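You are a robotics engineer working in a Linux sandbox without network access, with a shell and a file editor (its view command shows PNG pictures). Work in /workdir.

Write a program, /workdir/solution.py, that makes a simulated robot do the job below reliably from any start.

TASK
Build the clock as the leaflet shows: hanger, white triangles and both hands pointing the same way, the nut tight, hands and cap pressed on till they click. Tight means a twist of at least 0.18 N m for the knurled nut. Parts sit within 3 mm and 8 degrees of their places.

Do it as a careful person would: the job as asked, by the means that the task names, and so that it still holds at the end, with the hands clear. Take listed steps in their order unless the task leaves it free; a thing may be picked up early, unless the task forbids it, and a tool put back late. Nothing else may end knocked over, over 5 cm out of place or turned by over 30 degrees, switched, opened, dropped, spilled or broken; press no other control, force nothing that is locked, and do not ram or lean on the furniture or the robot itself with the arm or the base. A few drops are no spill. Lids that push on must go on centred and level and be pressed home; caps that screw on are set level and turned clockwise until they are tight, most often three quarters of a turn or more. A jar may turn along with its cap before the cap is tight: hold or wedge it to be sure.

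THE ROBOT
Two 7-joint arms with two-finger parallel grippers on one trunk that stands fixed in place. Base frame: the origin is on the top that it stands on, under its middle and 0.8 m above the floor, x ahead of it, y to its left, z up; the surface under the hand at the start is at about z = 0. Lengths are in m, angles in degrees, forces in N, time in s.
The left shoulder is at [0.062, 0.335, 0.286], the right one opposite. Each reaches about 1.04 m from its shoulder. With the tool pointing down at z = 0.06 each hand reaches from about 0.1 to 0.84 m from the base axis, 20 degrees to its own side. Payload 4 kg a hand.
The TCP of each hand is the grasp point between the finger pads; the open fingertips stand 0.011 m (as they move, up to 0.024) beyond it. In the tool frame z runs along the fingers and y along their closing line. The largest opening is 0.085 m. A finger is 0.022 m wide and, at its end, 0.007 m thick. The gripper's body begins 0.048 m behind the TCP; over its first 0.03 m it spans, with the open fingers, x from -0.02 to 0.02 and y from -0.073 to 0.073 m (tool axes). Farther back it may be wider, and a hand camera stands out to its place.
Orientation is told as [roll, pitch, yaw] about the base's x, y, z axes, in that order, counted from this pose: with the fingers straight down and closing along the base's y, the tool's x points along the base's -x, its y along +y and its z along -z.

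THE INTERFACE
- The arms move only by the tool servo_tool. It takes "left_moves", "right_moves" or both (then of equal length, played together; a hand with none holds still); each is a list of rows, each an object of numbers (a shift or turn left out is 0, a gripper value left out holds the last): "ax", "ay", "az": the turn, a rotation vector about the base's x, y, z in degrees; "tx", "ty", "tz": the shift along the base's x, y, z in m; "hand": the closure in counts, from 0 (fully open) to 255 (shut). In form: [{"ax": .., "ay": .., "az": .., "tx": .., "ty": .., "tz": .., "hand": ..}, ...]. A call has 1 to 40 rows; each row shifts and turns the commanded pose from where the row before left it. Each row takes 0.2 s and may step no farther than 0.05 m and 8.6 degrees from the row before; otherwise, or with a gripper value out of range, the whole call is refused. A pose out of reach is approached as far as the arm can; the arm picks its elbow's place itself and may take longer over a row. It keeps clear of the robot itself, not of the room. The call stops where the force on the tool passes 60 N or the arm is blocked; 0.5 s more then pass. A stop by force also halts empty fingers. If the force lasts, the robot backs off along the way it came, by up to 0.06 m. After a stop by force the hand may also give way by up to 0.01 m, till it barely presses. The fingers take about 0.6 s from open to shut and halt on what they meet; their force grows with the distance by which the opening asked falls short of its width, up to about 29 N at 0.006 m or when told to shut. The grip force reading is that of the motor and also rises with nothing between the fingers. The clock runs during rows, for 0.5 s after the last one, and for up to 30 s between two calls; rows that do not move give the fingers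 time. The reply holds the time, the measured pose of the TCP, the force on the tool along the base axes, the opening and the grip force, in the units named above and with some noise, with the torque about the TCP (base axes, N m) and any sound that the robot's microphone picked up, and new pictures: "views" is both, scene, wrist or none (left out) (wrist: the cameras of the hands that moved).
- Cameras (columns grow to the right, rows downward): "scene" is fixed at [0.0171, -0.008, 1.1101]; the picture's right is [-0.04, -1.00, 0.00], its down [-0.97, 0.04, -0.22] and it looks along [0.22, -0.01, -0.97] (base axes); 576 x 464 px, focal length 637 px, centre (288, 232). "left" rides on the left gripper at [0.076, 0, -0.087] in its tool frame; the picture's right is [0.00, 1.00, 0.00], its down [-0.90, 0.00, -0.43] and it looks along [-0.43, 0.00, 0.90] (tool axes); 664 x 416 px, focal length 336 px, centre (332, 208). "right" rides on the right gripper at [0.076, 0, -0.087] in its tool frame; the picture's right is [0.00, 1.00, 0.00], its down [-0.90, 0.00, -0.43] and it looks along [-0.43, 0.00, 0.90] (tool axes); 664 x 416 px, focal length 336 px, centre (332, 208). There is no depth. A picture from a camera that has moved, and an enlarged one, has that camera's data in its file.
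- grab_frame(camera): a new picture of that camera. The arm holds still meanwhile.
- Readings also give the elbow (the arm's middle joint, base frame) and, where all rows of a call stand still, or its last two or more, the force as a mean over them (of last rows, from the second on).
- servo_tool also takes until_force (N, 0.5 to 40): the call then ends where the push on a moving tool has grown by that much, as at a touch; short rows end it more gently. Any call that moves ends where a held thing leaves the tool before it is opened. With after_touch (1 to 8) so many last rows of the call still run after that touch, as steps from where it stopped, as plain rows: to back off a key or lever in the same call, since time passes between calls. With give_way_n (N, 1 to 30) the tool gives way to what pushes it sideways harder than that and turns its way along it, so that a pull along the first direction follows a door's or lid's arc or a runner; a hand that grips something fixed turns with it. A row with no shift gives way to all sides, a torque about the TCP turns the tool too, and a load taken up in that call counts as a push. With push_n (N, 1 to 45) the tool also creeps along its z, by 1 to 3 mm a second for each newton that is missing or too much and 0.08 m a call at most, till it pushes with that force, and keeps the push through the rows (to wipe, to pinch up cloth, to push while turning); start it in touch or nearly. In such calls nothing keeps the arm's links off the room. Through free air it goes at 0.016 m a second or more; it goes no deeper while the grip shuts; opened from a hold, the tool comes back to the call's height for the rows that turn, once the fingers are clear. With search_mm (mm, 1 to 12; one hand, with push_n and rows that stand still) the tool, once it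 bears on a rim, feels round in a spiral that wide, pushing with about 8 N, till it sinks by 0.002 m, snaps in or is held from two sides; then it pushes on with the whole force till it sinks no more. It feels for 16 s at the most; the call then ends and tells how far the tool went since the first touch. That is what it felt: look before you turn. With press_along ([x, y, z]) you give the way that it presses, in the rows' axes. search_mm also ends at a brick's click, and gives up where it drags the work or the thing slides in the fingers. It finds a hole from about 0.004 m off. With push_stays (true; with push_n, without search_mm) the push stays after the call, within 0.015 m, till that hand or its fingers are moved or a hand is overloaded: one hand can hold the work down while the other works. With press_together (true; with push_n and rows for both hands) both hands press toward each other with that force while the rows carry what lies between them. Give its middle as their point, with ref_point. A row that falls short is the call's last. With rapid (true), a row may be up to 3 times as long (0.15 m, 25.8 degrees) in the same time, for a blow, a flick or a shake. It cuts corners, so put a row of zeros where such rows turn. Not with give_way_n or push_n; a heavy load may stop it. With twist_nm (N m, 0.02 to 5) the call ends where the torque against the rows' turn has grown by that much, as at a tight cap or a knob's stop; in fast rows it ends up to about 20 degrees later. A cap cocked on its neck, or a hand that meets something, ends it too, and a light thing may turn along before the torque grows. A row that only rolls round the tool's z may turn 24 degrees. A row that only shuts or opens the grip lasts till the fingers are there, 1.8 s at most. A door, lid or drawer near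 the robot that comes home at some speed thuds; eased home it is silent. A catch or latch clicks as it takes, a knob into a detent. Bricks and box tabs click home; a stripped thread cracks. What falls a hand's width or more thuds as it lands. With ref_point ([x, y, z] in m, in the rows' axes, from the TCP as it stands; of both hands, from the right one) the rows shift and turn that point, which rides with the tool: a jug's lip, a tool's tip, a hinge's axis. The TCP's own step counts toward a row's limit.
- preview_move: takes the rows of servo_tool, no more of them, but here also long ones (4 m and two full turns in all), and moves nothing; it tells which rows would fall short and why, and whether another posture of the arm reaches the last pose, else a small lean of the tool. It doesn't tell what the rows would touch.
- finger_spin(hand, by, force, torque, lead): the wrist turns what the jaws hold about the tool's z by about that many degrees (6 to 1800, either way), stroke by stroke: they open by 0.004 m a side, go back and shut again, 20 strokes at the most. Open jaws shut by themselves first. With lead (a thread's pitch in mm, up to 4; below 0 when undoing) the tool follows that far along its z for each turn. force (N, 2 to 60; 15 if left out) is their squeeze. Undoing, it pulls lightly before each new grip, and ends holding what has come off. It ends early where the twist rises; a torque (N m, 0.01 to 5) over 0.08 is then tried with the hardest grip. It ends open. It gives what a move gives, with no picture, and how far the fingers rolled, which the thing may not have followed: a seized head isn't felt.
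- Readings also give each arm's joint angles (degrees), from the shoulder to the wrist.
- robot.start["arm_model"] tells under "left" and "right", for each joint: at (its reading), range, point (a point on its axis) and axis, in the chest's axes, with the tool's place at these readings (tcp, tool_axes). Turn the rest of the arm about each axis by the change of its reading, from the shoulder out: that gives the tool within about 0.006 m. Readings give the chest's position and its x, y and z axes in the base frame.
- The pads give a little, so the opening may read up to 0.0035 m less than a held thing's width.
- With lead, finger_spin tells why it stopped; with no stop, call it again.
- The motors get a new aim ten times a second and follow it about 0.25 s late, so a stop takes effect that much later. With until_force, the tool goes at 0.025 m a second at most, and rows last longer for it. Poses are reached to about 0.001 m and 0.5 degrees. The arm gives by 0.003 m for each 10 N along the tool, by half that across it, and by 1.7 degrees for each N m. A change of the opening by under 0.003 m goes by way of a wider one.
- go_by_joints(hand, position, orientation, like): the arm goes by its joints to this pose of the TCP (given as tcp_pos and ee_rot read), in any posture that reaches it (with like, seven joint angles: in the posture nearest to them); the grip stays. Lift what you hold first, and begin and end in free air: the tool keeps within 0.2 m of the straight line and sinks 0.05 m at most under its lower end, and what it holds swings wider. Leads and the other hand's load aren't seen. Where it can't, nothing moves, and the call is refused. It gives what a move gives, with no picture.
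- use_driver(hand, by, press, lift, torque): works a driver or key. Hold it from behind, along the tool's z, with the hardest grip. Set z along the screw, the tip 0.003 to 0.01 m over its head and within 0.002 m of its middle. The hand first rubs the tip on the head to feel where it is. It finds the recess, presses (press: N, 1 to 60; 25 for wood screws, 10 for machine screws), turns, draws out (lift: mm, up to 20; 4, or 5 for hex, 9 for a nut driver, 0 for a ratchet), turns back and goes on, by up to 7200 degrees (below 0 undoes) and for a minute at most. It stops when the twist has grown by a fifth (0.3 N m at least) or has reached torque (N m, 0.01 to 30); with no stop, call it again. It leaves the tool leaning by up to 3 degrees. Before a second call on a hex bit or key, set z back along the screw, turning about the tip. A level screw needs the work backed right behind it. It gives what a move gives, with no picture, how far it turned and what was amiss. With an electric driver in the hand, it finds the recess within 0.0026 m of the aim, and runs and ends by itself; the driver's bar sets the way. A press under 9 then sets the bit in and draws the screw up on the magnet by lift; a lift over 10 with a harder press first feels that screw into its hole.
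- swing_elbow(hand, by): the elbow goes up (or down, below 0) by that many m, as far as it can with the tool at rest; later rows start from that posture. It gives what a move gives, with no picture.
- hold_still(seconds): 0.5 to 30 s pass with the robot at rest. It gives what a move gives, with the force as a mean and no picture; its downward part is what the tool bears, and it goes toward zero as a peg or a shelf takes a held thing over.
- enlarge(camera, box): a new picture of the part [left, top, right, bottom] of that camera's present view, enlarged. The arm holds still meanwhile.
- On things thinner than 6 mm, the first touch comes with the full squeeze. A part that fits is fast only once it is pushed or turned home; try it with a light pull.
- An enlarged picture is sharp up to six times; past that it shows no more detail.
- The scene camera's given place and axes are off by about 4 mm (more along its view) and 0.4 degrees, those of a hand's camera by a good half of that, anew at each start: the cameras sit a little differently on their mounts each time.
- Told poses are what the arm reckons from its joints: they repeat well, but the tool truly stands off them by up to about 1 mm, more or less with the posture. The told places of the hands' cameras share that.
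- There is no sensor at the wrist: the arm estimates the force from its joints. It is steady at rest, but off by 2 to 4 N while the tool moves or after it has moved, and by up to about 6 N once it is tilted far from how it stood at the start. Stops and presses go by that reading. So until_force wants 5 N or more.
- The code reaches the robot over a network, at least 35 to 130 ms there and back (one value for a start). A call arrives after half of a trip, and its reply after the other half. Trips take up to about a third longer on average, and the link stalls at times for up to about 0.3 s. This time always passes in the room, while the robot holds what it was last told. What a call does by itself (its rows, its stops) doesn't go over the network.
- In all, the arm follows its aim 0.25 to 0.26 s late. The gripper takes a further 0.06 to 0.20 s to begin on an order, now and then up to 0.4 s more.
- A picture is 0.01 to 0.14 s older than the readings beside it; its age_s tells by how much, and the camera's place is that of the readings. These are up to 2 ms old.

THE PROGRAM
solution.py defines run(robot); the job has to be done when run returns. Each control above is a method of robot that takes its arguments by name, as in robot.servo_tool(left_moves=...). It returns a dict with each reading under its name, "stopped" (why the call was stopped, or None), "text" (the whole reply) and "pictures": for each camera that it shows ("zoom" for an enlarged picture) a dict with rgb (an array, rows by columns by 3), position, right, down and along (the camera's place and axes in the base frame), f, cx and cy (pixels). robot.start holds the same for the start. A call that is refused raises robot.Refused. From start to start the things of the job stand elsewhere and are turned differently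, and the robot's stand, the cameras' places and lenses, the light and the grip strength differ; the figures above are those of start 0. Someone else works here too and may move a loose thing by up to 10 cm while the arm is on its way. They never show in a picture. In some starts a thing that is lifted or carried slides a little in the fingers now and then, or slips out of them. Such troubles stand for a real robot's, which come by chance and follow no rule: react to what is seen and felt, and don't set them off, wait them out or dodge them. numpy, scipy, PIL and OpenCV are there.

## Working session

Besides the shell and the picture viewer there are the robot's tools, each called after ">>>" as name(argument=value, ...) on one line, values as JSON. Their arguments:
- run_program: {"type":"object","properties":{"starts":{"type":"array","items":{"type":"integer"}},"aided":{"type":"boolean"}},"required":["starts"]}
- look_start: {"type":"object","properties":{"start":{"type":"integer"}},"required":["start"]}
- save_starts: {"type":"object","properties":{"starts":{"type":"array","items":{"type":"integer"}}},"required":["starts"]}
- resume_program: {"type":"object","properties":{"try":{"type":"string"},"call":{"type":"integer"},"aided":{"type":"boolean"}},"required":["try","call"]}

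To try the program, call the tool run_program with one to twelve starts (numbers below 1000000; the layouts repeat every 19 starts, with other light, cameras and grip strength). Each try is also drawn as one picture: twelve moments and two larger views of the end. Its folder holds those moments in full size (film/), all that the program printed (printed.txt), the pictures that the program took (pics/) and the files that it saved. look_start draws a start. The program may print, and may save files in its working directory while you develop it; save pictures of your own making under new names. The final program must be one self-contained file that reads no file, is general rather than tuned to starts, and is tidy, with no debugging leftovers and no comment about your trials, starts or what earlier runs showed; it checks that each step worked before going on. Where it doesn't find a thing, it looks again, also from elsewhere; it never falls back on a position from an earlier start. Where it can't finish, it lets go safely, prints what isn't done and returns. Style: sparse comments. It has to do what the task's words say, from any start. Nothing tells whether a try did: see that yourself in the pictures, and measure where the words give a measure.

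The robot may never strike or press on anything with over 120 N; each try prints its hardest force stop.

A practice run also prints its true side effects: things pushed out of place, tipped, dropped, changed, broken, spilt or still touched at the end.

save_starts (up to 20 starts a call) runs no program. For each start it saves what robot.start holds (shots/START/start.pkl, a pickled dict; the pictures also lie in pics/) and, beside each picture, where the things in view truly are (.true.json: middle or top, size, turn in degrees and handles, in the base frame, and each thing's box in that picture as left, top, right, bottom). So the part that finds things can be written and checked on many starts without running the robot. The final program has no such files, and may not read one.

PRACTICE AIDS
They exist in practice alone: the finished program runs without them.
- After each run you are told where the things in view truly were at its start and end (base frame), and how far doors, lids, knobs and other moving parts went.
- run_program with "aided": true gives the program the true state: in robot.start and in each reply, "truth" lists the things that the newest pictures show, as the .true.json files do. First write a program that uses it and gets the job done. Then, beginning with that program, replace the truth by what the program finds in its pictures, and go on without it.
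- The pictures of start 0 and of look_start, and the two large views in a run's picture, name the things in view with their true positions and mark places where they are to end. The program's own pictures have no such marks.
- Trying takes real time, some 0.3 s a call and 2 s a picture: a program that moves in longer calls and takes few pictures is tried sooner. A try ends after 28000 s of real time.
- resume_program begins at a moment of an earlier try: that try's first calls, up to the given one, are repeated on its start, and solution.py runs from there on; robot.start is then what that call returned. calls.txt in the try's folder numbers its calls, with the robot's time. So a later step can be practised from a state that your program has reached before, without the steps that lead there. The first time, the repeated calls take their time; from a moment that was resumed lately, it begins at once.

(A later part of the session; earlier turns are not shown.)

>>> run_program(starts=[0,1,2,3,7,8,9,12,13,14,15,18], aided=true)

```text
start 0: the program ran to its end; ended at 140 s after 112 calls; force stops 0; side effects: none; picture: runs/018_start0/film.png
truly, at the start (base frame, m): clock hanger middle [0.453, -0.145, 0.018], turned 0.0 degrees; rubber washer middle [0.217, -0.03, 0.019], turned -90.0 degrees; poured clock face middle [0.4, 0.09, 0.062], turned -90.0 degrees; steel washer middle [0.217, -0.095, 0.018], turned -90.0 degrees; hour stud middle [0.306, -0.312, 0.017], turned -80.0 degrees; hour stud middle [0.145, -0.177, 0.008], turned -132.0 degrees; hour stud middle [0.258, -0.191, 0.017], turned -126.0 degrees; hour stud middle [0.184, -0.3, 0.017], turned -132.0 degrees; knurled nut middle [0.309, 0.148, 0.014], turned 6.0 degrees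; hour hand middle [0.09, 0.015, 0.005], turned -121.0 degrees; minute hand middle [0.234, 0.272, 0.005], turned 96.0 degrees; centre cap middle [0.114, -0.266, 0.006], turned 102.0 degrees; clock leaflet middle [0.595, -0.05, 0.133], turned -90.0 degrees; jar lid middle [0.736, 0.295, 0.092], turned -74.0 degrees; jar of magenta paint middle [0.76, 0.212, 0.048], turned -101.0 degrees; blower switch middle [0.49, 0.296, 0.043], slid to 0.0 (shut 0.0, open 0.009)
truly, at the end (base frame, m): clock hanger middle [0.453, -0.145, 0.018], turned 0.0 degrees; rubber washer middle [0.217, -0.03, 0.019], turned -90.0 degrees; poured clock face middle [0.4, 0.09, 0.062], turned -90.0 degrees; steel washer middle [0.217, -0.095, 0.018], turned -90.0 degrees; hour stud middle [0.306, -0.312, 0.017], turned -80.0 degrees; hour stud middle [0.145, -0.177, 0.008], turned -132.0 degrees; hour stud middle [0.258, -0.191, 0.017], turned -126.0 degrees; hour stud middle [0.184, -0.3, 0.017], turned -132.0 degrees; knurled nut middle [0.309, 0.148, 0.014], turned 6.0 degrees; hour hand middle [0.09, 0.015, 0.005], turned -121.0 degrees; minute hand middle [0.234, 0.272, 0.005], turned 96.0 degrees; centre cap middle [0.114, -0.266, 0.006], turned 102.0 degrees; clock movement middle [0.335, -0.11, 0.07], turned -90.0 degrees; spare paint cup middle [0.257, -0.389, 0.024], turned -90.0 degrees; clock kit board middle [0.335, -0.06, 0.03], turned -90.0 degrees; cup of white paint middle [0.328, -0.386, 0.024], turned -50.0 degrees
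truly, parts that move: blower switch slides from 0 (shut) to 9 (open) mm: 0 at the start, 0 to 0 on the way, 0 at the end
wall 18:26:35
wall 18:30:36 240.76429176330566 55 140.3

start 1: the program ran to its end; ended at 132 s after 110 calls; force stops 0; side effects: none; picture: runs/018_start1/film.png
truly, at the start (base frame, m): clock hanger middle [0.453, -0.195, 0.018], turned 0.0 degrees; rubber washer middle [0.217, -0.08, 0.019], turned -90.0 degrees; poured clock face middle [0.4, 0.04, 0.062], turned -90.0 degrees; steel washer middle [0.217, -0.145, 0.018], turned -90.0 degrees; hour stud middle [0.154, -0.167, 0.008], turned 69.0 degrees; hour stud middle [0.239, -0.325, 0.017], turned 40.0 degrees; hour stud middle [0.286, -0.041, 0.017], turned -112.0 degrees; hour stud middle [0.434, -0.11, 0.017], turned -91.0 degrees; knurled nut middle [0.268, -0.255, 0.014], turned 81.0 degrees; hour hand middle [0.092, 0.123, 0.005], turned -7.0 degrees; minute hand middle [0.249, 0.093, 0.014], turned -1.0 degrees; centre cap middle [0.338, -0.29, 0.015], turned 29.0 degrees; clock leaflet middle [0.595, -0.1, 0.133], turned -90.0 degrees; cup of magenta paint middle [0.416, -0.422, 0.024], turned -90.0 degrees; cup of white paint middle [0.328, -0.436, 0.024], turned -50.0 degrees; spare paint cup middle [0.256, -0.439, 0.024], turned -90.0 degrees
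truly, at the end (base frame, m): clock hanger middle [0.453, -0.195, 0.018], turned 0.0 degrees; rubber washer middle [0.217, -0.08, 0.019], turned -90.0 degrees; poured clock face middle [0.4, 0.04, 0.062], turned -90.0 degrees; steel washer middle [0.217, -0.145, 0.018], turned -90.0 degrees; hour stud middle [0.154, -0.167, 0.008], turned 69.0 degrees; hour stud middle [0.239, -0.325, 0.017], turned 40.0 degrees; hour stud middle [0.286, -0.041, 0.017], turned -112.0 degrees; hour stud middle [0.434, -0.11, 0.017], turned -91.0 degrees; knurled nut middle [0.268, -0.255, 0.014], turned 81.0 degrees; hour hand middle [0.092, 0.123, 0.005], turned -7.0 degrees; minute hand middle [0.249, 0.093, 0.014], turned -1.0 degrees; centre cap middle [0.338, -0.29, 0.015], turned 29.0 degrees; clock movement middle [0.335, -0.16, 0.07], turned -90.0 degrees; cup of white paint middle [0.328, -0.436, 0.024], turned -50.0 degrees; cup of magenta paint middle [0.416, -0.422, 0.024], turned -90.0 degrees; spare paint cup middle [0.256, -0.439, 0.024], turned -90.0 degrees
truly, parts that move: blower switch slides from 0 (shut) to 9 (open) mm: 0 at the start, 0 to 0 on the way, 0 at the end
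wall 18:27:07
wall 18:30:46 218.646892786026 53 132.4

start 2: the program ran to its end; ended at 155 s after 112 calls; force stops 0; side effects: none; picture: runs/018_start2/film.png
truly, at the start (base frame, m): clock hanger middle [0.403, -0.095, 0.018], turned 0.0 degrees; rubber washer middle [0.167, 0.02, 0.019], turned -90.0 degrees; poured clock face middle [0.35, 0.14, 0.062], turned -90.0 degrees; steel washer middle [0.167, -0.045, 0.018], turned -90.0 degrees; hour stud middle [0.12, -0.199, 0.008], turned 105.0 degrees; hour stud middle [0.136, -0.269, 0.017], turned -8.0 degrees; hour stud middle [0.34, -0.182, 0.017], turned 150.0 degrees; hour stud middle [0.238, -0.239, 0.017], turned 31.0 degrees; knurled nut middle [0.404, -0.177, 0.014], turned 178.0 degrees; hour hand middle [0.122, -0.115, 0.008], turned 176.0 degrees; minute hand middle [0.383, -0.014, 0.014], turned -56.0 degrees; centre cap middle [0.248, 0.113, 0.015], turned -10.0 degrees; clock leaflet middle [0.545, 0.0, 0.133], turned -90.0 degrees; cup of yellow paint middle [0.385, -0.425, 0.024], turned -160.0 degrees; mixing cup middle [0.435, -0.535, 0.043], turned -90.0 degrees; cup of magenta paint middle [0.366, -0.322, 0.024], turned -90.0 degrees
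truly, at the end (base frame, m): clock hanger middle [0.403, -0.095, 0.018], turned 0.0 degrees; rubber washer middle [0.167, 0.02, 0.019], turned -90.0 degrees; poured clock face middle [0.35, 0.14, 0.062], turned -90.0 degrees; steel washer middle [0.167, -0.045, 0.018], turned -90.0 degrees; hour stud middle [0.12, -0.199, 0.008], turned 105.0 degrees; hour stud middle [0.136, -0.269, 0.017], turned -8.0 degrees; hour stud middle [0.34, -0.182, 0.017], turned 150.0 degrees; hour stud middle [0.238, -0.239, 0.017], turned 31.0 degrees; knurled nut middle [0.404, -0.177, 0.014], turned 178.0 degrees; hour hand middle [0.122, -0.115, 0.008], turned 176.0 degrees; minute hand middle [0.383, -0.014, 0.014], turned -56.0 degrees; centre cap middle [0.248, 0.113, 0.015], turned -10.0 degrees; clock movement middle [0.285, -0.06, 0.07], turned -90.0 degrees; clock kit board middle [0.285, -0.01, 0.03], turned -90.0 degrees; wet coaster middle [0.235, 0.585, 0.063], turned 70.0 degrees; wet coaster middle [0.245, 0.455, 0.063], turned 110.0 degrees
truly, parts that move: kitchen scale tare button slides from 0 (shut) to 2 (open) mm: -0 at the start, -0 to -0 on the way, -0 at the end; blower switch slides from 0 (shut) to 9 (open) mm: 0 at the start, 0 to 0 on the way, 0 at the end
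wall 18:27:07
wall 18:31:11 243.38831996917725 55 154.5

start 3: the program ran to its end; ended at 129 s after 112 calls; force stops 0; side effects: none; picture: runs/018_start3/film.png
truly, at the start (base frame, m): clock hanger middle [0.453, -0.095, 0.018], turned 0.0 degrees; rubber washer middle [0.217, 0.02, 0.019], turned -90.0 degrees; poured clock face middle [0.4, 0.14, 0.062], turned -90.0 degrees; steel washer middle [0.217, -0.045, 0.018], turned -90.0 degrees; hour stud middle [0.197, -0.146, 0.017], turned 158.0 degrees; hour stud middle [0.208, -0.086, 0.017], turned 41.0 degrees; hour stud middle [0.372, -0.148, 0.017], turned -54.0 degrees; hour stud middle [0.426, 0.006, 0.017], turned 11.0 degrees; knurled nut middle [0.458, -0.273, 0.012], turned 94.0 degrees; hour hand middle [0.288, 0.14, 0.014], turned -66.0 degrees; minute hand middle [0.185, 0.168, 0.014], turned 106.0 degrees; centre cap middle [0.127, -0.178, 0.006], turned -95.0 degrees; cup of magenta paint middle [0.416, -0.322, 0.024], turned -90.0 degrees; cup of white paint middle [0.328, -0.336, 0.024], turned -50.0 degrees; cup of yellow paint middle [0.435, -0.425, 0.024], turned -160.0 degrees; tub lid middle [0.617, -0.354, 0.005], turned -90.0 degrees
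truly, at the end (base frame, m): clock hanger middle [0.453, -0.095, 0.018], turned 0.0 degrees; rubber washer middle [0.217, 0.02, 0.019], turned -90.0 degrees; poured clock face middle [0.4, 0.14, 0.062], turned -90.0 degrees; steel washer middle [0.217, -0.045, 0.018], turned -90.0 degrees; hour stud middle [0.197, -0.146, 0.017], turned 158.0 degrees; hour stud middle [0.208, -0.086, 0.017], turned 41.0 degrees; hour stud middle [0.372, -0.148, 0.017], turned -54.0 degrees; hour stud middle [0.426, 0.006, 0.017], turned 11.0 degrees; hour hand middle [0.288, 0.14, 0.014], turned -66.0 degrees; minute hand middle [0.185, 0.168, 0.014], turned 106.0 degrees; centre cap middle [0.127, -0.178, 0.006], turned -95.0 degrees; clock movement middle [0.335, -0.06, 0.07], turned -90.0 degrees; clock kit board middle [0.335, -0.01, 0.03], turned -90.0 degrees; wet coaster middle [0.285, 0.585, 0.063], turned 70.0 degrees; spare paint cup middle [0.256, -0.339, 0.024], turned -90.0 degrees; wet coaster middle [0.295, 0.455, 0.063], turned 110.0 degrees
truly, parts that move: blower switch slides from 0 (shut) to 9 (open) mm: 0 at the start, 0 to 0 on the way, 0 at the end
wall 18:26:35
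wall 18:30:23 228.18667030334473 55 128.8

start 7: the program ran to its end; ended at 118 s after 112 calls; force stops 0; side effects: none; picture: runs/018_start7/film.png
truly, at the start (base frame, m): clock hanger middle [0.453, 0.005, 0.018], turned 0.0 degrees; rubber washer middle [0.217, 0.12, 0.019], turned -90.0 degrees; poured clock face middle [0.4, 0.24, 0.062], turned -90.0 degrees; steel washer middle [0.217, 0.055, 0.018], turned -90.0 degrees; hour stud middle [0.136, -0.102, 0.008], turned 156.0 degrees; hour stud middle [0.19, 0.176, 0.017], turned -84.0 degrees; hour stud middle [0.26, 0.033, 0.017], turned 45.0 degrees; knurled nut middle [0.265, 0.104, 0.014], turned -146.0 degrees; hour hand middle [0.068, 0.056, 0.005], turned 120.0 degrees; minute hand middle [0.101, -0.007, 0.005], turned 131.0 degrees; centre cap middle [0.183, 0.044, 0.015], turned -109.0 degrees; clock leaflet middle [0.595, 0.1, 0.133], turned -90.0 degrees; cup of magenta paint middle [0.416, -0.222, 0.024], turned -90.0 degrees; blower switch middle [0.49, 0.445, 0.043], slid to 0.0 (shut 0.0, open 0.009); clock movement middle [0.335, 0.04, 0.07], turned -90.0 degrees; cup of white paint middle [0.328, -0.236, 0.024], turned -50.0 degrees
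truly, at the end (base frame, m): clock hanger middle [0.453, 0.005, 0.018], turned 0.0 degrees; rubber washer middle [0.217, 0.12, 0.019], turned -90.0 degrees; poured clock face middle [0.4, 0.24, 0.062], turned -90.0 degrees; steel washer middle [0.217, 0.055, 0.018], turned -90.0 degrees; hour stud middle [0.136, -0.102, 0.008], turned 156.0 degrees; hour stud middle [0.19, 0.176, 0.017], turned -84.0 degrees; hour stud middle [0.26, 0.033, 0.017], turned 45.0 degrees; hour stud middle [0.339, 0.111, 0.017], turned -175.0 degrees; knurled nut middle [0.265, 0.104, 0.014], turned -146.0 degrees; hour hand middle [0.068, 0.056, 0.005], turned 120.0 degrees; minute hand middle [0.101, -0.007, 0.005], turned 131.0 degrees; centre cap middle [0.183, 0.044, 0.015], turned -109.0 degrees; spare paint cup middle [0.257, -0.239, 0.024], turned -90.0 degrees; clock movement middle [0.335, 0.04, 0.07], turned -90.0 degrees; cup of white paint middle [0.328, -0.236, 0.024], turned -50.0 degrees; wet coaster middle [0.295, 0.555, 0.063], turned 110.0 degrees
truly, parts that move: blower switch slides from 0 (shut) to 9 (open) mm: 0 at the start, 0 to 0 on the way, 0 at the end
wall 18:27:39
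wall 18:31:04 204.59816360473633 55 117.8

start 8: the program ran to its end; ended at 141 s after 112 calls; force stops 0; side effects: none; picture: runs/018_start8/film.png
truly, at the start (base frame, m): clock hanger middle [0.453, -0.195, 0.018], turned 0.0 degrees; rubber washer middle [0.217, -0.08, 0.019], turned -90.0 degrees; poured clock face middle [0.4, 0.04, 0.062], turned -90.0 degrees; steel washer middle [0.217, -0.145, 0.018], turned -90.0 degrees; hour stud middle [0.182, -0.126, 0.017], turned -59.0 degrees; hour stud middle [0.419, -0.192, 0.017], turned 69.0 degrees; hour stud middle [0.407, -0.265, 0.017], turned -36.0 degrees; hour stud middle [0.315, -0.014, 0.017], turned -170.0 degrees; knurled nut middle [0.269, -0.025, 0.014], turned -76.0 degrees; hour hand middle [0.108, 0.098, 0.005], turned 59.0 degrees; minute hand middle [0.181, 0.02, 0.015], turned -143.0 degrees; centre cap middle [0.27, -0.193, 0.015], turned -7.0 degrees; clock leaflet middle [0.595, -0.1, 0.133], turned -90.0 degrees; cup of magenta paint middle [0.416, -0.422, 0.024], turned -90.0 degrees; cup of white paint middle [0.328, -0.436, 0.024], turned -50.0 degrees; cup of yellow paint middle [0.435, -0.525, 0.024], turned -160.0 degrees
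truly, at the end (base frame, m): clock hanger middle [0.453, -0.195, 0.018], turned 0.0 degrees; rubber washer middle [0.217, -0.08, 0.019], turned -90.0 degrees; poured clock face middle [0.4, 0.04, 0.062], turned -90.0 degrees; steel washer middle [0.217, -0.145, 0.018], turned -90.0 degrees; hour stud middle [0.182, -0.126, 0.017], turned -59.0 degrees; hour stud middle [0.419, -0.192, 0.017], turned 69.0 degrees; hour stud middle [0.407, -0.265, 0.017], turned -36.0 degrees; hour stud middle [0.315, -0.014, 0.017], turned -170.0 degrees; knurled nut middle [0.269, -0.025, 0.014], turned -76.0 degrees; hour hand middle [0.108, 0.098, 0.005], turned 59.0 degrees; minute hand middle [0.181, 0.02, 0.015], turned -143.0 degrees; centre cap middle [0.27, -0.193, 0.015], turned -7.0 degrees; clock movement middle [0.335, -0.16, 0.07], turned -90.0 degrees; clock kit board middle [0.335, -0.11, 0.03], turned -90.0 degrees; spare paint cup middle [0.256, -0.439, 0.024], turned -90.0 degrees; cup of white paint middle [0.328, -0.436, 0.024], turned -50.0 degrees
truly, parts that move: blower switch slides from 0 (shut) to 9 (open) mm: 0 at the start, 0 to 0 on the way, 0 at the end
wall 18:27:04
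wall 18:30:54 230.41074228286743 55 140.9

start 9: the program ran to its end; ended at 130 s after 112 calls; force stops 0; side effects: none; picture: runs/018_start9/film.png
truly, at the start (base frame, m): clock hanger middle [0.403, -0.145, 0.018], turned 0.0 degrees; rubber washer middle [0.167, -0.03, 0.019], turned -90.0 degrees; poured clock face middle [0.35, 0.09, 0.062], turned -90.0 degrees; steel washer middle [0.167, -0.095, 0.018], turned -90.0 degrees; hour stud middle [0.271, 0.0, 0.017], turned 36.0 degrees; hour stud middle [0.351, -0.095, 0.017], turned -133.0 degrees; hour stud middle [0.093, -0.254, 0.008], turned 45.0 degrees; hour stud middle [0.21, -0.15, 0.017], turned 140.0 degrees; knurled nut middle [0.262, 0.127, 0.014], turned 48.0 degrees; hour hand middle [0.139, 0.189, 0.014], turned -45.0 degrees; minute hand middle [0.06, -0.093, 0.005], turned -179.0 degrees; clock leaflet middle [0.545, -0.05, 0.133], turned -90.0 degrees; cup of yellow paint middle [0.385, -0.475, 0.024], turned -160.0 degrees; jar lid middle [0.7, -0.15, 0.092], turned -98.0 degrees; sponge middle [0.524, -0.489, 0.016]; mixing cup middle [0.435, -0.585, 0.043], turned -90.0 degrees
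truly, at the end (base frame, m): clock hanger middle [0.403, -0.145, 0.018], turned 0.0 degrees; rubber washer middle [0.167, -0.03, 0.019], turned -90.0 degrees; poured clock face middle [0.35, 0.09, 0.062], turned -90.0 degrees; steel washer middle [0.167, -0.095, 0.018], turned -90.0 degrees; hour stud middle [0.271, 0.0, 0.017], turned 36.0 degrees; hour stud middle [0.351, -0.095, 0.017], turned -133.0 degrees; hour stud middle [0.093, -0.254, 0.008], turned 45.0 degrees; hour stud middle [0.21, -0.15, 0.017], turned 140.0 degrees; knurled nut middle [0.262, 0.127, 0.014], turned 48.0 degrees; hour hand middle [0.139, 0.189, 0.014], turned -45.0 degrees; minute hand middle [0.06, -0.093, 0.005], turned -179.0 degrees; centre cap middle [0.38, -0.031, 0.015], turned -62.0 degrees; clock movement middle [0.285, -0.11, 0.07], turned -90.0 degrees; clock leaflet middle [0.545, -0.05, 0.133], turned -90.0 degrees; clock kit board middle [0.285, -0.06, 0.03], turned -90.0 degrees; wet coaster middle [0.235, 0.535, 0.063], turned 70.0 degrees
truly, parts that move: blower switch slides from 0 (shut) to 9 (open) mm: 0 at the start, 0 to 0 on the way, 0 at the end
wall 18:27:38
wall 18:31:16 217.3542604446411 55 130.3

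start 12: the program ran to its end; ended at 122 s after 110 calls; force stops 0; side effects: none; picture: runs/018_start12/film.png
truly, at the start (base frame, m): clock hanger middle [0.453, -0.095, 0.018], turned 0.0 degrees; rubber washer middle [0.217, 0.02, 0.019], turned -90.0 degrees; poured clock face middle [0.4, 0.14, 0.062], turned -90.0 degrees; steel washer middle [0.217, -0.045, 0.018], turned -90.0 degrees; hour stud middle [0.129, -0.163, 0.008], turned -1.0 degrees; hour stud middle [0.446, -0.2, 0.017], turned -31.0 degrees; hour stud middle [0.428, -0.039, 0.017], turned 84.0 degrees; hour stud middle [0.214, -0.181, 0.017], turned 162.0 degrees; knurled nut middle [0.303, 0.057, 0.014], turned 144.0 degrees; hour hand middle [0.02, 0.119, 0.005], turned -10.0 degrees; minute hand middle [0.123, -0.069, 0.005], turned -155.0 degrees; centre cap middle [0.134, 0.013, 0.006], turned -167.0 degrees; clock movement middle [0.335, -0.06, 0.07], turned -90.0 degrees; clock kit board middle [0.335, -0.01, 0.03], turned -90.0 degrees; clock leaflet middle [0.595, 0.0, 0.133], turned -90.0 degrees; cup of magenta paint middle [0.416, -0.322, 0.024], turned -90.0 degrees
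truly, at the end (base frame, m): clock hanger middle [0.453, -0.095, 0.018], turned 0.0 degrees; rubber washer middle [0.217, 0.02, 0.019], turned -90.0 degrees; poured clock face middle [0.4, 0.14, 0.062], turned -90.0 degrees; steel washer middle [0.217, -0.045, 0.018], turned -90.0 degrees; hour stud middle [0.129, -0.163, 0.008], turned -1.0 degrees; hour stud middle [0.446, -0.2, 0.017], turned -31.0 degrees; hour stud middle [0.428, -0.039, 0.017], turned 84.0 degrees; hour stud middle [0.214, -0.181, 0.017], turned 162.0 degrees; knurled nut middle [0.303, 0.057, 0.014], turned 144.0 degrees; hour hand middle [0.02, 0.119, 0.005], turned -10.0 degrees; minute hand middle [0.123, -0.069, 0.005], turned -155.0 degrees; centre cap middle [0.134, 0.013, 0.006], turned -167.0 degrees; clock movement middle [0.335, -0.06, 0.07], turned -90.0 degrees; clock kit board middle [0.335, -0.01, 0.03], turned -90.0 degrees; wet coaster middle [0.285, 0.585, 0.063], turned 70.0 degrees; wet coaster middle [0.295, 0.455, 0.063], turned 110.0 degrees
truly, parts that move: blower switch slides from 0 (shut) to 9 (open) mm: 0 at the start, 0 to 0 on the way, 0 at the end
wall 18:26:34
refused it found no way there; nothing moved
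refused it found no way there; nothing moved
NO travel left [0.002 0.024 0.173]
refused it found no way there; nothing moved
refused it found no way there; nothing moved
NO travel left [-0.061  0.026  0.163]
wall 18:30:08 213.5232584476471 53 121.5

start 13: the program ran to its end; ended at 137 s after 112 calls; force stops 0; side effects: none; picture: runs/018_start13/film.png
truly, at the start (base frame, m): clock hanger middle [0.403, -0.045, 0.018], turned 0.0 degrees; rubber washer middle [0.167, 0.07, 0.019], turned -90.0 degrees; poured clock face middle [0.35, 0.19, 0.062], turned -90.0 degrees; steel washer middle [0.167, 0.005, 0.018], turned -90.0 degrees; hour stud middle [0.267, -0.128, 0.017], turned -135.0 degrees; hour stud middle [0.349, 0.029, 0.017], turned 80.0 degrees; hour stud middle [0.404, -0.128, 0.017], turned 167.0 degrees; knurled nut middle [0.081, -0.036, 0.005], turned -29.0 degrees; hour hand middle [0.298, 0.373, 0.005], turned 103.0 degrees; minute hand middle [0.22, 0.089, 0.014], turned 166.0 degrees; centre cap middle [0.08, 0.096, 0.006], turned 72.0 degrees; clock movement middle [0.285, -0.01, 0.07], turned -90.0 degrees; clock leaflet middle [0.545, 0.05, 0.133], turned -90.0 degrees; blower switch middle [0.44, 0.396, 0.043], slid to 0.0 (shut 0.0, open 0.009); clock kit board middle [0.285, 0.04, 0.03], turned -90.0 degrees; mini blower middle [0.412, 0.445, 0.024], turned -90.0 degrees
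truly, at the end (base frame, m): clock hanger middle [0.403, -0.045, 0.018], turned 0.0 degrees; rubber washer middle [0.167, 0.07, 0.019], turned -90.0 degrees; poured clock face middle [0.35, 0.19, 0.062], turned -90.0 degrees; steel washer middle [0.167, 0.005, 0.018], turned -90.0 degrees; hour stud middle [0.267, -0.128, 0.017], turned -135.0 degrees; hour stud middle [0.349, 0.029, 0.017], turned 80.0 degrees; hour stud middle [0.081, 0.011, 0.008], turned 116.0 degrees; hour stud middle [0.404, -0.128, 0.017], turned 167.0 degrees; knurled nut middle [0.081, -0.036, 0.005], turned -29.0 degrees; hour hand middle [0.298, 0.373, 0.005], turned 103.0 degrees; minute hand middle [0.22, 0.089, 0.014], turned 166.0 degrees; centre cap middle [0.08, 0.096, 0.006], turned 72.0 degrees; clock movement middle [0.285, -0.01, 0.07], turned -90.0 degrees; clock kit board middle [0.285, 0.04, 0.03], turned -90.0 degrees; wet coaster middle [0.245, 0.505, 0.063], turned 110.0 degrees; wet coaster middle [0.235, 0.635, 0.063], turned 70.0 degrees
truly, parts that move: blower switch slides from 0 (shut) to 9 (open) mm: 0 at the start, 0 to 0 on the way, 0 at the end
wall 18:27:40
wall 18:31:24 223.93004179000854 55 136.6

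start 14: the program ran to its end; ended at 138 s after 108 calls; force stops 0; side effects: none; picture: runs/018_start14/film.png
truly, at the start (base frame, m): clock hanger middle [0.453, -0.095, 0.018], turned 0.0 degrees; rubber washer middle [0.217, 0.02, 0.019], turned -90.0 degrees; poured clock face middle [0.4, 0.14, 0.062], turned -90.0 degrees; steel washer middle [0.217, -0.045, 0.018], turned -90.0 degrees; hour stud middle [0.334, -0.152, 0.017], turned -170.0 degrees; hour stud middle [0.418, -0.07, 0.017], turned -121.0 degrees; hour stud middle [0.366, -0.178, 0.017], turned 165.0 degrees; hour stud middle [0.262, -0.122, 0.017], turned 115.0 degrees; hour hand middle [0.257, 0.312, 0.005], turned 137.0 degrees; minute hand middle [0.201, 0.145, 0.014], turned -133.0 degrees; centre cap middle [0.146, -0.066, 0.006], turned -143.0 degrees; cup of magenta paint middle [0.416, -0.322, 0.024], turned -90.0 degrees; cup of white paint middle [0.328, -0.336, 0.024], turned -50.0 degrees; cup of yellow paint middle [0.435, -0.425, 0.024], turned -160.0 degrees; tub lid middle [0.617, -0.354, 0.005], turned -90.0 degrees; clock leaflet middle [0.595, 0.0, 0.133], turned -90.0 degrees
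truly, at the end (base frame, m): clock hanger middle [0.453, -0.095, 0.018], turned 0.0 degrees; rubber washer middle [0.217, 0.02, 0.019], turned -90.0 degrees; poured clock face middle [0.4, 0.14, 0.062], turned -90.0 degrees; steel washer middle [0.217, -0.045, 0.018], turned -90.0 degrees; hour stud middle [0.334, -0.152, 0.017], turned -170.0 degrees; hour stud middle [0.418, -0.07, 0.017], turned -121.0 degrees; hour stud middle [0.366, -0.178, 0.017], turned 165.0 degrees; hour stud middle [0.262, -0.122, 0.017], turned 115.0 degrees; knurled nut middle [0.019, 0.079, 0.005], turned -146.0 degrees; hour hand middle [0.257, 0.312, 0.005], turned 137.0 degrees; minute hand middle [0.201, 0.145, 0.014], turned -133.0 degrees; centre cap middle [0.146, -0.066, 0.006], turned -143.0 degrees; clock movement middle [0.335, -0.06, 0.07], turned -90.0 degrees; clock kit board middle [0.335, -0.01, 0.03], turned -90.0 degrees; wet coaster middle [0.285, 0.585, 0.063], turned 70.0 degrees; wet coaster middle [0.295, 0.455, 0.063], turned 110.0 degrees
truly, parts that move: blower switch slides from 0 (shut) to 9 (open) mm: 0 at the start, 0 to 0 on the way, 0 at the end
wall 18:27:07
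knurled nut [0.019 0.079 0.005] 180 0 left hand would fall short: row 1 (row 1: the arm would meet the robot's body; short by 0.084 m and 0.0 degrees; no clear posture reaches the last pose from here)
wall 18:30:50 222.85912084579468 51 137.6

start 15: the program ran to its end; ended at 137 s after 112 calls; force stops 0; side effects: none; picture: runs/018_start15/film.png
truly, at the start (base frame, m): clock hanger middle [0.453, 0.105, 0.018], turned 0.0 degrees; rubber washer middle [0.217, 0.22, 0.019], turned -90.0 degrees; poured clock face middle [0.4, 0.34, 0.062], turned -90.0 degrees; steel washer middle [0.217, 0.155, 0.018], turned -90.0 degrees; hour stud middle [0.339, 0.057, 0.017], turned 77.0 degrees; hour stud middle [0.405, -0.063, 0.017], turned 131.0 degrees; hour stud middle [0.291, -0.067, 0.017], turned -81.0 degrees; hour stud middle [0.14, 0.076, 0.008], turned -167.0 degrees; knurled nut middle [0.336, 0.017, 0.014], turned -110.0 degrees; hour hand middle [0.134, 0.125, 0.005], turned 88.0 degrees; minute hand middle [0.182, 0.408, 0.014], turned 35.0 degrees; centre cap middle [0.132, 0.218, 0.006], turned 108.0 degrees; cup of magenta paint middle [0.416, -0.122, 0.024], turned -90.0 degrees; blower switch middle [0.49, 0.545, 0.043], slid to 0.0 (shut 0.0, open 0.009); cup of white paint middle [0.328, -0.136, 0.024], turned -50.0 degrees; clock movement middle [0.335, 0.14, 0.07], turned -90.0 degrees
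truly, at the end (base frame, m): clock hanger middle [0.453, 0.105, 0.018], turned 0.0 degrees; rubber washer middle [0.217, 0.22, 0.019], turned -90.0 degrees; poured clock face middle [0.4, 0.34, 0.062], turned -90.0 degrees; steel washer middle [0.217, 0.155, 0.018], turned -90.0 degrees; hour stud middle [0.339, 0.057, 0.017], turned 77.0 degrees; hour stud middle [0.405, -0.063, 0.017], turned 131.0 degrees; hour stud middle [0.291, -0.067, 0.017], turned -81.0 degrees; hour stud middle [0.14, 0.076, 0.008], turned -167.0 degrees; knurled nut middle [0.336, 0.017, 0.014], turned -110.0 degrees; hour hand middle [0.134, 0.125, 0.005], turned 88.0 degrees; minute hand middle [0.182, 0.408, 0.014], turned 35.0 degrees; centre cap middle [0.132, 0.218, 0.006], turned 108.0 degrees; cup of white paint middle [0.328, -0.136, 0.024], turned -50.0 degrees; spare paint cup middle [0.257, -0.139, 0.024], turned -90.0 degrees; cup of magenta paint middle [0.416, -0.122, 0.024], turned -90.0 degrees; cup of black paint middle [0.235, -0.245, 0.043], turned -90.0 degrees
truly, parts that move: blower switch slides from 0 (shut) to 9 (open) mm: 0 at the start, 0 to 0 on the way, 0 at the end
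wall 18:27:37
wall 18:31:21 224.570476770401 55 136.6

start 18: the program ran to its end; ended at 137 s after 110 calls; force stops 0; side effects: none; picture: runs/018_start18/film.png
truly, at the start (base frame, m): clock hanger middle [0.453, -0.145, 0.018], turned 0.0 degrees; rubber washer middle [0.217, -0.03, 0.019], turned -90.0 degrees; poured clock face middle [0.4, 0.09, 0.062], turned -90.0 degrees; steel washer middle [0.217, -0.095, 0.018], turned -90.0 degrees; hour stud middle [0.389, -0.235, 0.017], turned 15.0 degrees; hour stud middle [0.196, -0.266, 0.017], turned 10.0 degrees; hour stud middle [0.344, -0.03, 0.017], turned 87.0 degrees; hour stud middle [0.475, -0.263, 0.017], turned 99.0 degrees; hour hand middle [0.329, 0.26, 0.005], turned -99.0 degrees; minute hand middle [0.261, -0.054, 0.014], turned -174.0 degrees; centre cap middle [0.135, -0.08, 0.006], turned 106.0 degrees; clock movement middle [0.335, -0.11, 0.07], turned -90.0 degrees; clock leaflet middle [0.595, -0.05, 0.133], turned -90.0 degrees; clock kit board middle [0.335, -0.06, 0.03], turned -90.0 degrees; cup of magenta paint middle [0.416, -0.372, 0.024], turned -90.0 degrees; blower switch middle [0.49, 0.295, 0.043], slid to 0.0 (shut 0.0, open 0.009)
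truly, at the end (base frame, m): clock hanger middle [0.453, -0.145, 0.018], turned 0.0 degrees; rubber washer middle [0.217, -0.03, 0.019], turned -90.0 degrees; poured clock face middle [0.4, 0.09, 0.062], turned -90.0 degrees; steel washer middle [0.217, -0.095, 0.018], turned -90.0 degrees; hour stud middle [0.389, -0.235, 0.017], turned 15.0 degrees; hour stud middle [0.196, -0.266, 0.017], turned 10.0 degrees; hour stud middle [0.344, -0.03, 0.017], turned 87.0 degrees; hour stud middle [0.475, -0.263, 0.017], turned 99.0 degrees; knurled nut middle [0.073, -0.141, 0.005], turned -72.0 degrees; hour hand middle [0.329, 0.26, 0.005], turned -99.0 degrees; minute hand middle [0.261, -0.054, 0.014], turned -174.0 degrees; centre cap middle [0.135, -0.08, 0.006], turned 106.0 degrees; wet coaster middle [0.285, 0.535, 0.063], turned 70.0 degrees; clock movement middle [0.335, -0.11, 0.07], turned -90.0 degrees; clock kit board middle [0.335, -0.06, 0.03], turned -90.0 degrees; yoghurt pot middle [0.285, 0.535, 0.03], turned 30.0 degrees
truly, parts that move: blower switch slides from 0 (shut) to 9 (open) mm: 0 at the start, 0 to 0 on the way, 0 at the end
wall 18:26:36
wall 18:30:25 228.58381009101868 53 136.5
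```

```bash
cd /workdir; grep -h wall runs/018*/printed.txt
```

```text
wall 18:26:35
wall 18:30:36 240.76429176330566 55 140.3
wall 18:27:07
wall 18:30:46 218.646892786026 53 132.4
wall 18:26:34
wall 18:30:08 213.5232584476471 53 121.5
wall 18:27:40
wall 18:31:24 223.93004179000854 55 136.6
wall 18:27:07
wall 18:30:50 222.85912084579468 51 137.6
wall 18:27:37
wall 18:31:21 224.570476770401 55 136.6
wall 18:26:36
wall 18:30:25 228.58381009101868 53 136.5
wall 18:27:07
wall 18:31:11 243.38831996917725 55 154.5
wall 18:26:35
wall 18:30:23 228.18667030334473 55 128.8
wall 18:27:39
wall 18:31:04 204.59816360473633 55 117.8
wall 18:27:04
wall 18:30:54 230.41074228286743 55 140.9
wall 18:27:38
wall 18:31:16 217.3542604446411 55 130.3
```

```bash
cd /workdir; ls; cat src/a_base.py; cat src/c_arm.py
```

```text
__pycache__
core.py
dat.py
dev.py
known.pkl
lay.py
mont.py
pics
runs
shots
solution.py
src
start0
tl.py
truth.py
v
"""Builds the poured-paint clock of the leaflet with two arms and their hand cameras."""
import math
from dataclasses import dataclass, field

import cv2
import numpy as np
from scipy import ndimage
from scipy.optimize import least_squares
from scipy.spatial.transform import Rotation

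X, Y, Z = np.eye(3)
DOWN = np.diag([-1.0, 1.0, -1.0])


class Failed(Exception):
    """A step could not be done."""


# ---------------------------------------------------------------- geometry

def vec(*values):
    return np.array(values, float)


def norm(v):
    return float(np.linalg.norm(v))


def unit(v):
    return v / max(norm(v), 1e-12)


def wrap(degrees):
    return (degrees + 180) % 360 - 180


def turn(axis, degrees=1.0):
    return cv2.Rodrigues(np.asarray(axis, float) * math.radians(degrees))[0]


def turn_between(R0, R1):
    return Rotation.from_matrix(R1 @ R0.T).as_rotvec(degrees=True)


def heading(v):
    return math.degrees(math.atan2(v[1], v[0]))


def angle(u, v):
    return math.degrees(math.atan2(norm(np.cross(u, v)), u @ v))


def align(u, v):
    """The shortest turn that takes direction u to direction v."""
    axis = np.cross(u, v)
    return turn(unit(axis) if norm(axis) > 1e-9 else X, angle(u, v))


def tool(yaw, lean=0.0):
    """Fingers down. A positive lean tips the tool about its closing line so that its camera rises."""
    return turn(Z, yaw) @ turn(Y, lean) @ DOWN


def at_height(p, z):
    return vec(p[0], p[1], z)


def tip_length(gap):
    """How far the fingertips stand beyond the TCP."""
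    return float(np.interp(gap, [0, .015, .022, .035, .045, .065, .085],
                           [.0235, .0239, .0237, .0227, .0213, .0172, .0105]))


def counts(gap):
    return round(float(np.interp(gap, [0, .0045, .0154, .0221, .032, .0451, .0653, .0851],
                                 [255, 240, 210, 190, 160, 120, 60, 0])))


# ---------------------------------------------------------------- the arms

class Link:
    """The line to the robot; keeps the newest readings."""

    def __init__(self, robot):
        self.robot = robot
        self.readings = dict(robot.start)

    def call(self, name, **arguments):
        reply = getattr(self.robot, name)(**arguments)
        if name != 'preview_move':
            self.readings.update(reply)
        return reply

    def move_together(self, targets, step=.04, **options):
        """Straight lines for one or both arms; targets maps each arm to its place and orientation."""
        shifts = {arm: np.r_[p - arm.aim, turn_between(arm.aim_R, R)] for arm, (p, R) in targets.items()}
        n = max(max(math.ceil(norm(s[:3]) / step), math.ceil(norm(s[3:]) / 8), 1) for s in shifts.values())
        for first in range(0, n, 39):
            count = min(39, n - first)
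            still = [{}] if first + count == n and not options else []
            reply = self.call('servo_tool', **options, **{
                arm.name + '_moves': [row(s / n)] * count + still for arm, s in shifts.items()})
            if reply['stopped'] or 'out of reach' in reply['text']:
                for arm, s in shifts.items():
                    way = unit(s[:3])
                    on_line = "row's line" in (reply['stopped'] or '')
                    arm.aim = arm.aim + way * (way @ (arm.p - arm.aim)) if on_line else arm.p
                    arm.aim_R = arm.aim_R if on_line and norm(s[3:]) < .1 else arm.R
                return False, reply
        for arm, (p, R) in targets.items():
            arm.aim, arm.aim_R = np.array(p, float), R
        return True, reply


def row(shift):
    return dict(zip(('tx', 'ty', 'tz', 'ax', 'ay', 'az'), map(float, shift)))


class Arm:
    def __init__(self, link, name):
        self.link, self.name = link, name
        self.side = 1 if name == 'left' else -1
        model = link.readings['arm_model'][name]
        chest = np.array(link.readings['chest position'])
        self.at, self.range = np.array(model['at']), np.array(model['range'])
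        self.points = np.array(model['point']) + chest
        self.axes = np.array([unit(np.array(a)) for a in model['axis']])
        self.tcp, self.tool_axes = np.array(model['tcp']) + chest, np.array(model['tool_axes']).T
        _, self.upright, joints, axes = self.forward(np.zeros(7))
        self.signs = np.sign([a[1 if i % 2 else 2] for i, a in enumerate(axes)])
        self.shoulder = at_height(joints[0], joints[1][2])
        self.lengths = np.diff([*joints[1::2, 2], self.forward(np.zeros(7))[0][2]])
        self.mount = np.zeros(6)
        self.parked = False
        self.sync()

    p = property(lambda self: np.array(self.reading('tcp_pos')))
    q = property(lambda self: np.array(self.reading('joint angles')))
    gap = property(lambda self: self.reading('finger_gap'))
    force = property(lambda self: np.array(self.reading('ft_force')))
    R = property(lambda self: Rotation.from_euler('xyz', self.reading('ee_rot'), degrees=True).as_matrix() @ DOWN)

    def reading(self, key):
        return self.link.readings[f'{self.name}_{key}']

    def sync(self):
        self.aim, self.aim_R = self.p, self.R

    def forward(self, q):
        R, t, joints, axes = np.eye(3), np.zeros(3), [], []
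        for point, axis, change in zip(self.points, self.axes, q - self.at):
            joints.append(R @ point + t)
            axes.append(R @ axis)
            step = turn(axis, change)
            R, t = R @ step, t + R @ (point - step @ point)
        return R @ self.tcp + t, R @ self.tool_axes, np.array(joints), np.array(axes)

    def postures(self, p, R, swivels=(0, 20, -20, 45, -45)):
        """Joint angles that reach a pose, as (strain, angles), the easiest first."""
        upper, fore, hand = self.lengths
        wrist = p - hand * R[:, 2] - self.shoulder
        n, far = unit(wrist), norm(wrist)
        if not .2 < far < .71:
            return []
        along = (upper ** 2 - fore ** 2 + far ** 2) / (2 * far)
        found = []
        for swivel in swivels:
            elbow = n * along + turn(n, swivel) @ unit(Z - n * n[2]) * math.sqrt(upper ** 2 - along ** 2)
            s = 1 if elbow[:2] @ wrist[:2] >= 0 else -1
            a = [heading(s * elbow), s * angle(Z, elbow)]
            F = turn(Z, a[0]) @ turn(Y, a[1])
            forearm = F.T @ (wrist - elbow)
            a += [heading(forearm), angle(Z, forearm)]
            M = (F @ turn(Z, a[2]) @ turn(Y, a[3])).T @ R @ self.upright.T
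            s = 1 if M[0, 2] >= -.3 * abs(M[1, 2]) else -1
            a += [heading(s * M[:, 2]), s * angle(Z, M[:, 2]), heading(s * M[2] * [-1, 1, 1])]
            q = self.signs * a
            room = np.minimum(q - self.range[:, 0], self.range[:, 1] - q)
            if room.min() > 3:
                strain = abs(swivel) / 40 + np.sum(np.maximum(0, 20 - room)) / 20 + max(0, 18 - abs(q[5])) / 12
                found.append((strain, q))
        return sorted(found, key=lambda f: f[0])

    def line(self, p, R=None, step=.04, **options):
        R = self.aim_R if R is None else R
        return self.link.move_together({self: (p, R)}, step, **options)[0]

    def shift(self, by, **options):
        return self.line(self.aim + by, **options)

    def can_go(self, p):
        reply = self.link.call('preview_move', **{self.name + '_moves': [row(p - self.aim)]})
        return 'fall short' not in reply['text']

    def swing(self, p, R, q):
        angles = Rotation.from_matrix(R @ DOWN).as_euler('xyz', degrees=True)
        try:
            reply = self.link.call('go_by_joints', hand=self.name, position=list(map(float, p)),
                                   orientation=list(map(float, angles)), like=list(map(float, q)))
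        except self.link.robot.Refused as refusal:
            print('refused', refusal)
            return False
        self.parked = False
        if reply['stopped'] or norm(self.p - p) > .004:
            self.sync()
            return False
        self.aim, self.aim_R = np.array(p, float), R
        return True

    def set_gap(self, gap):
        self.link.call('servo_tool', **{self.name + '_moves': [{'hand': counts(gap)}]})
```

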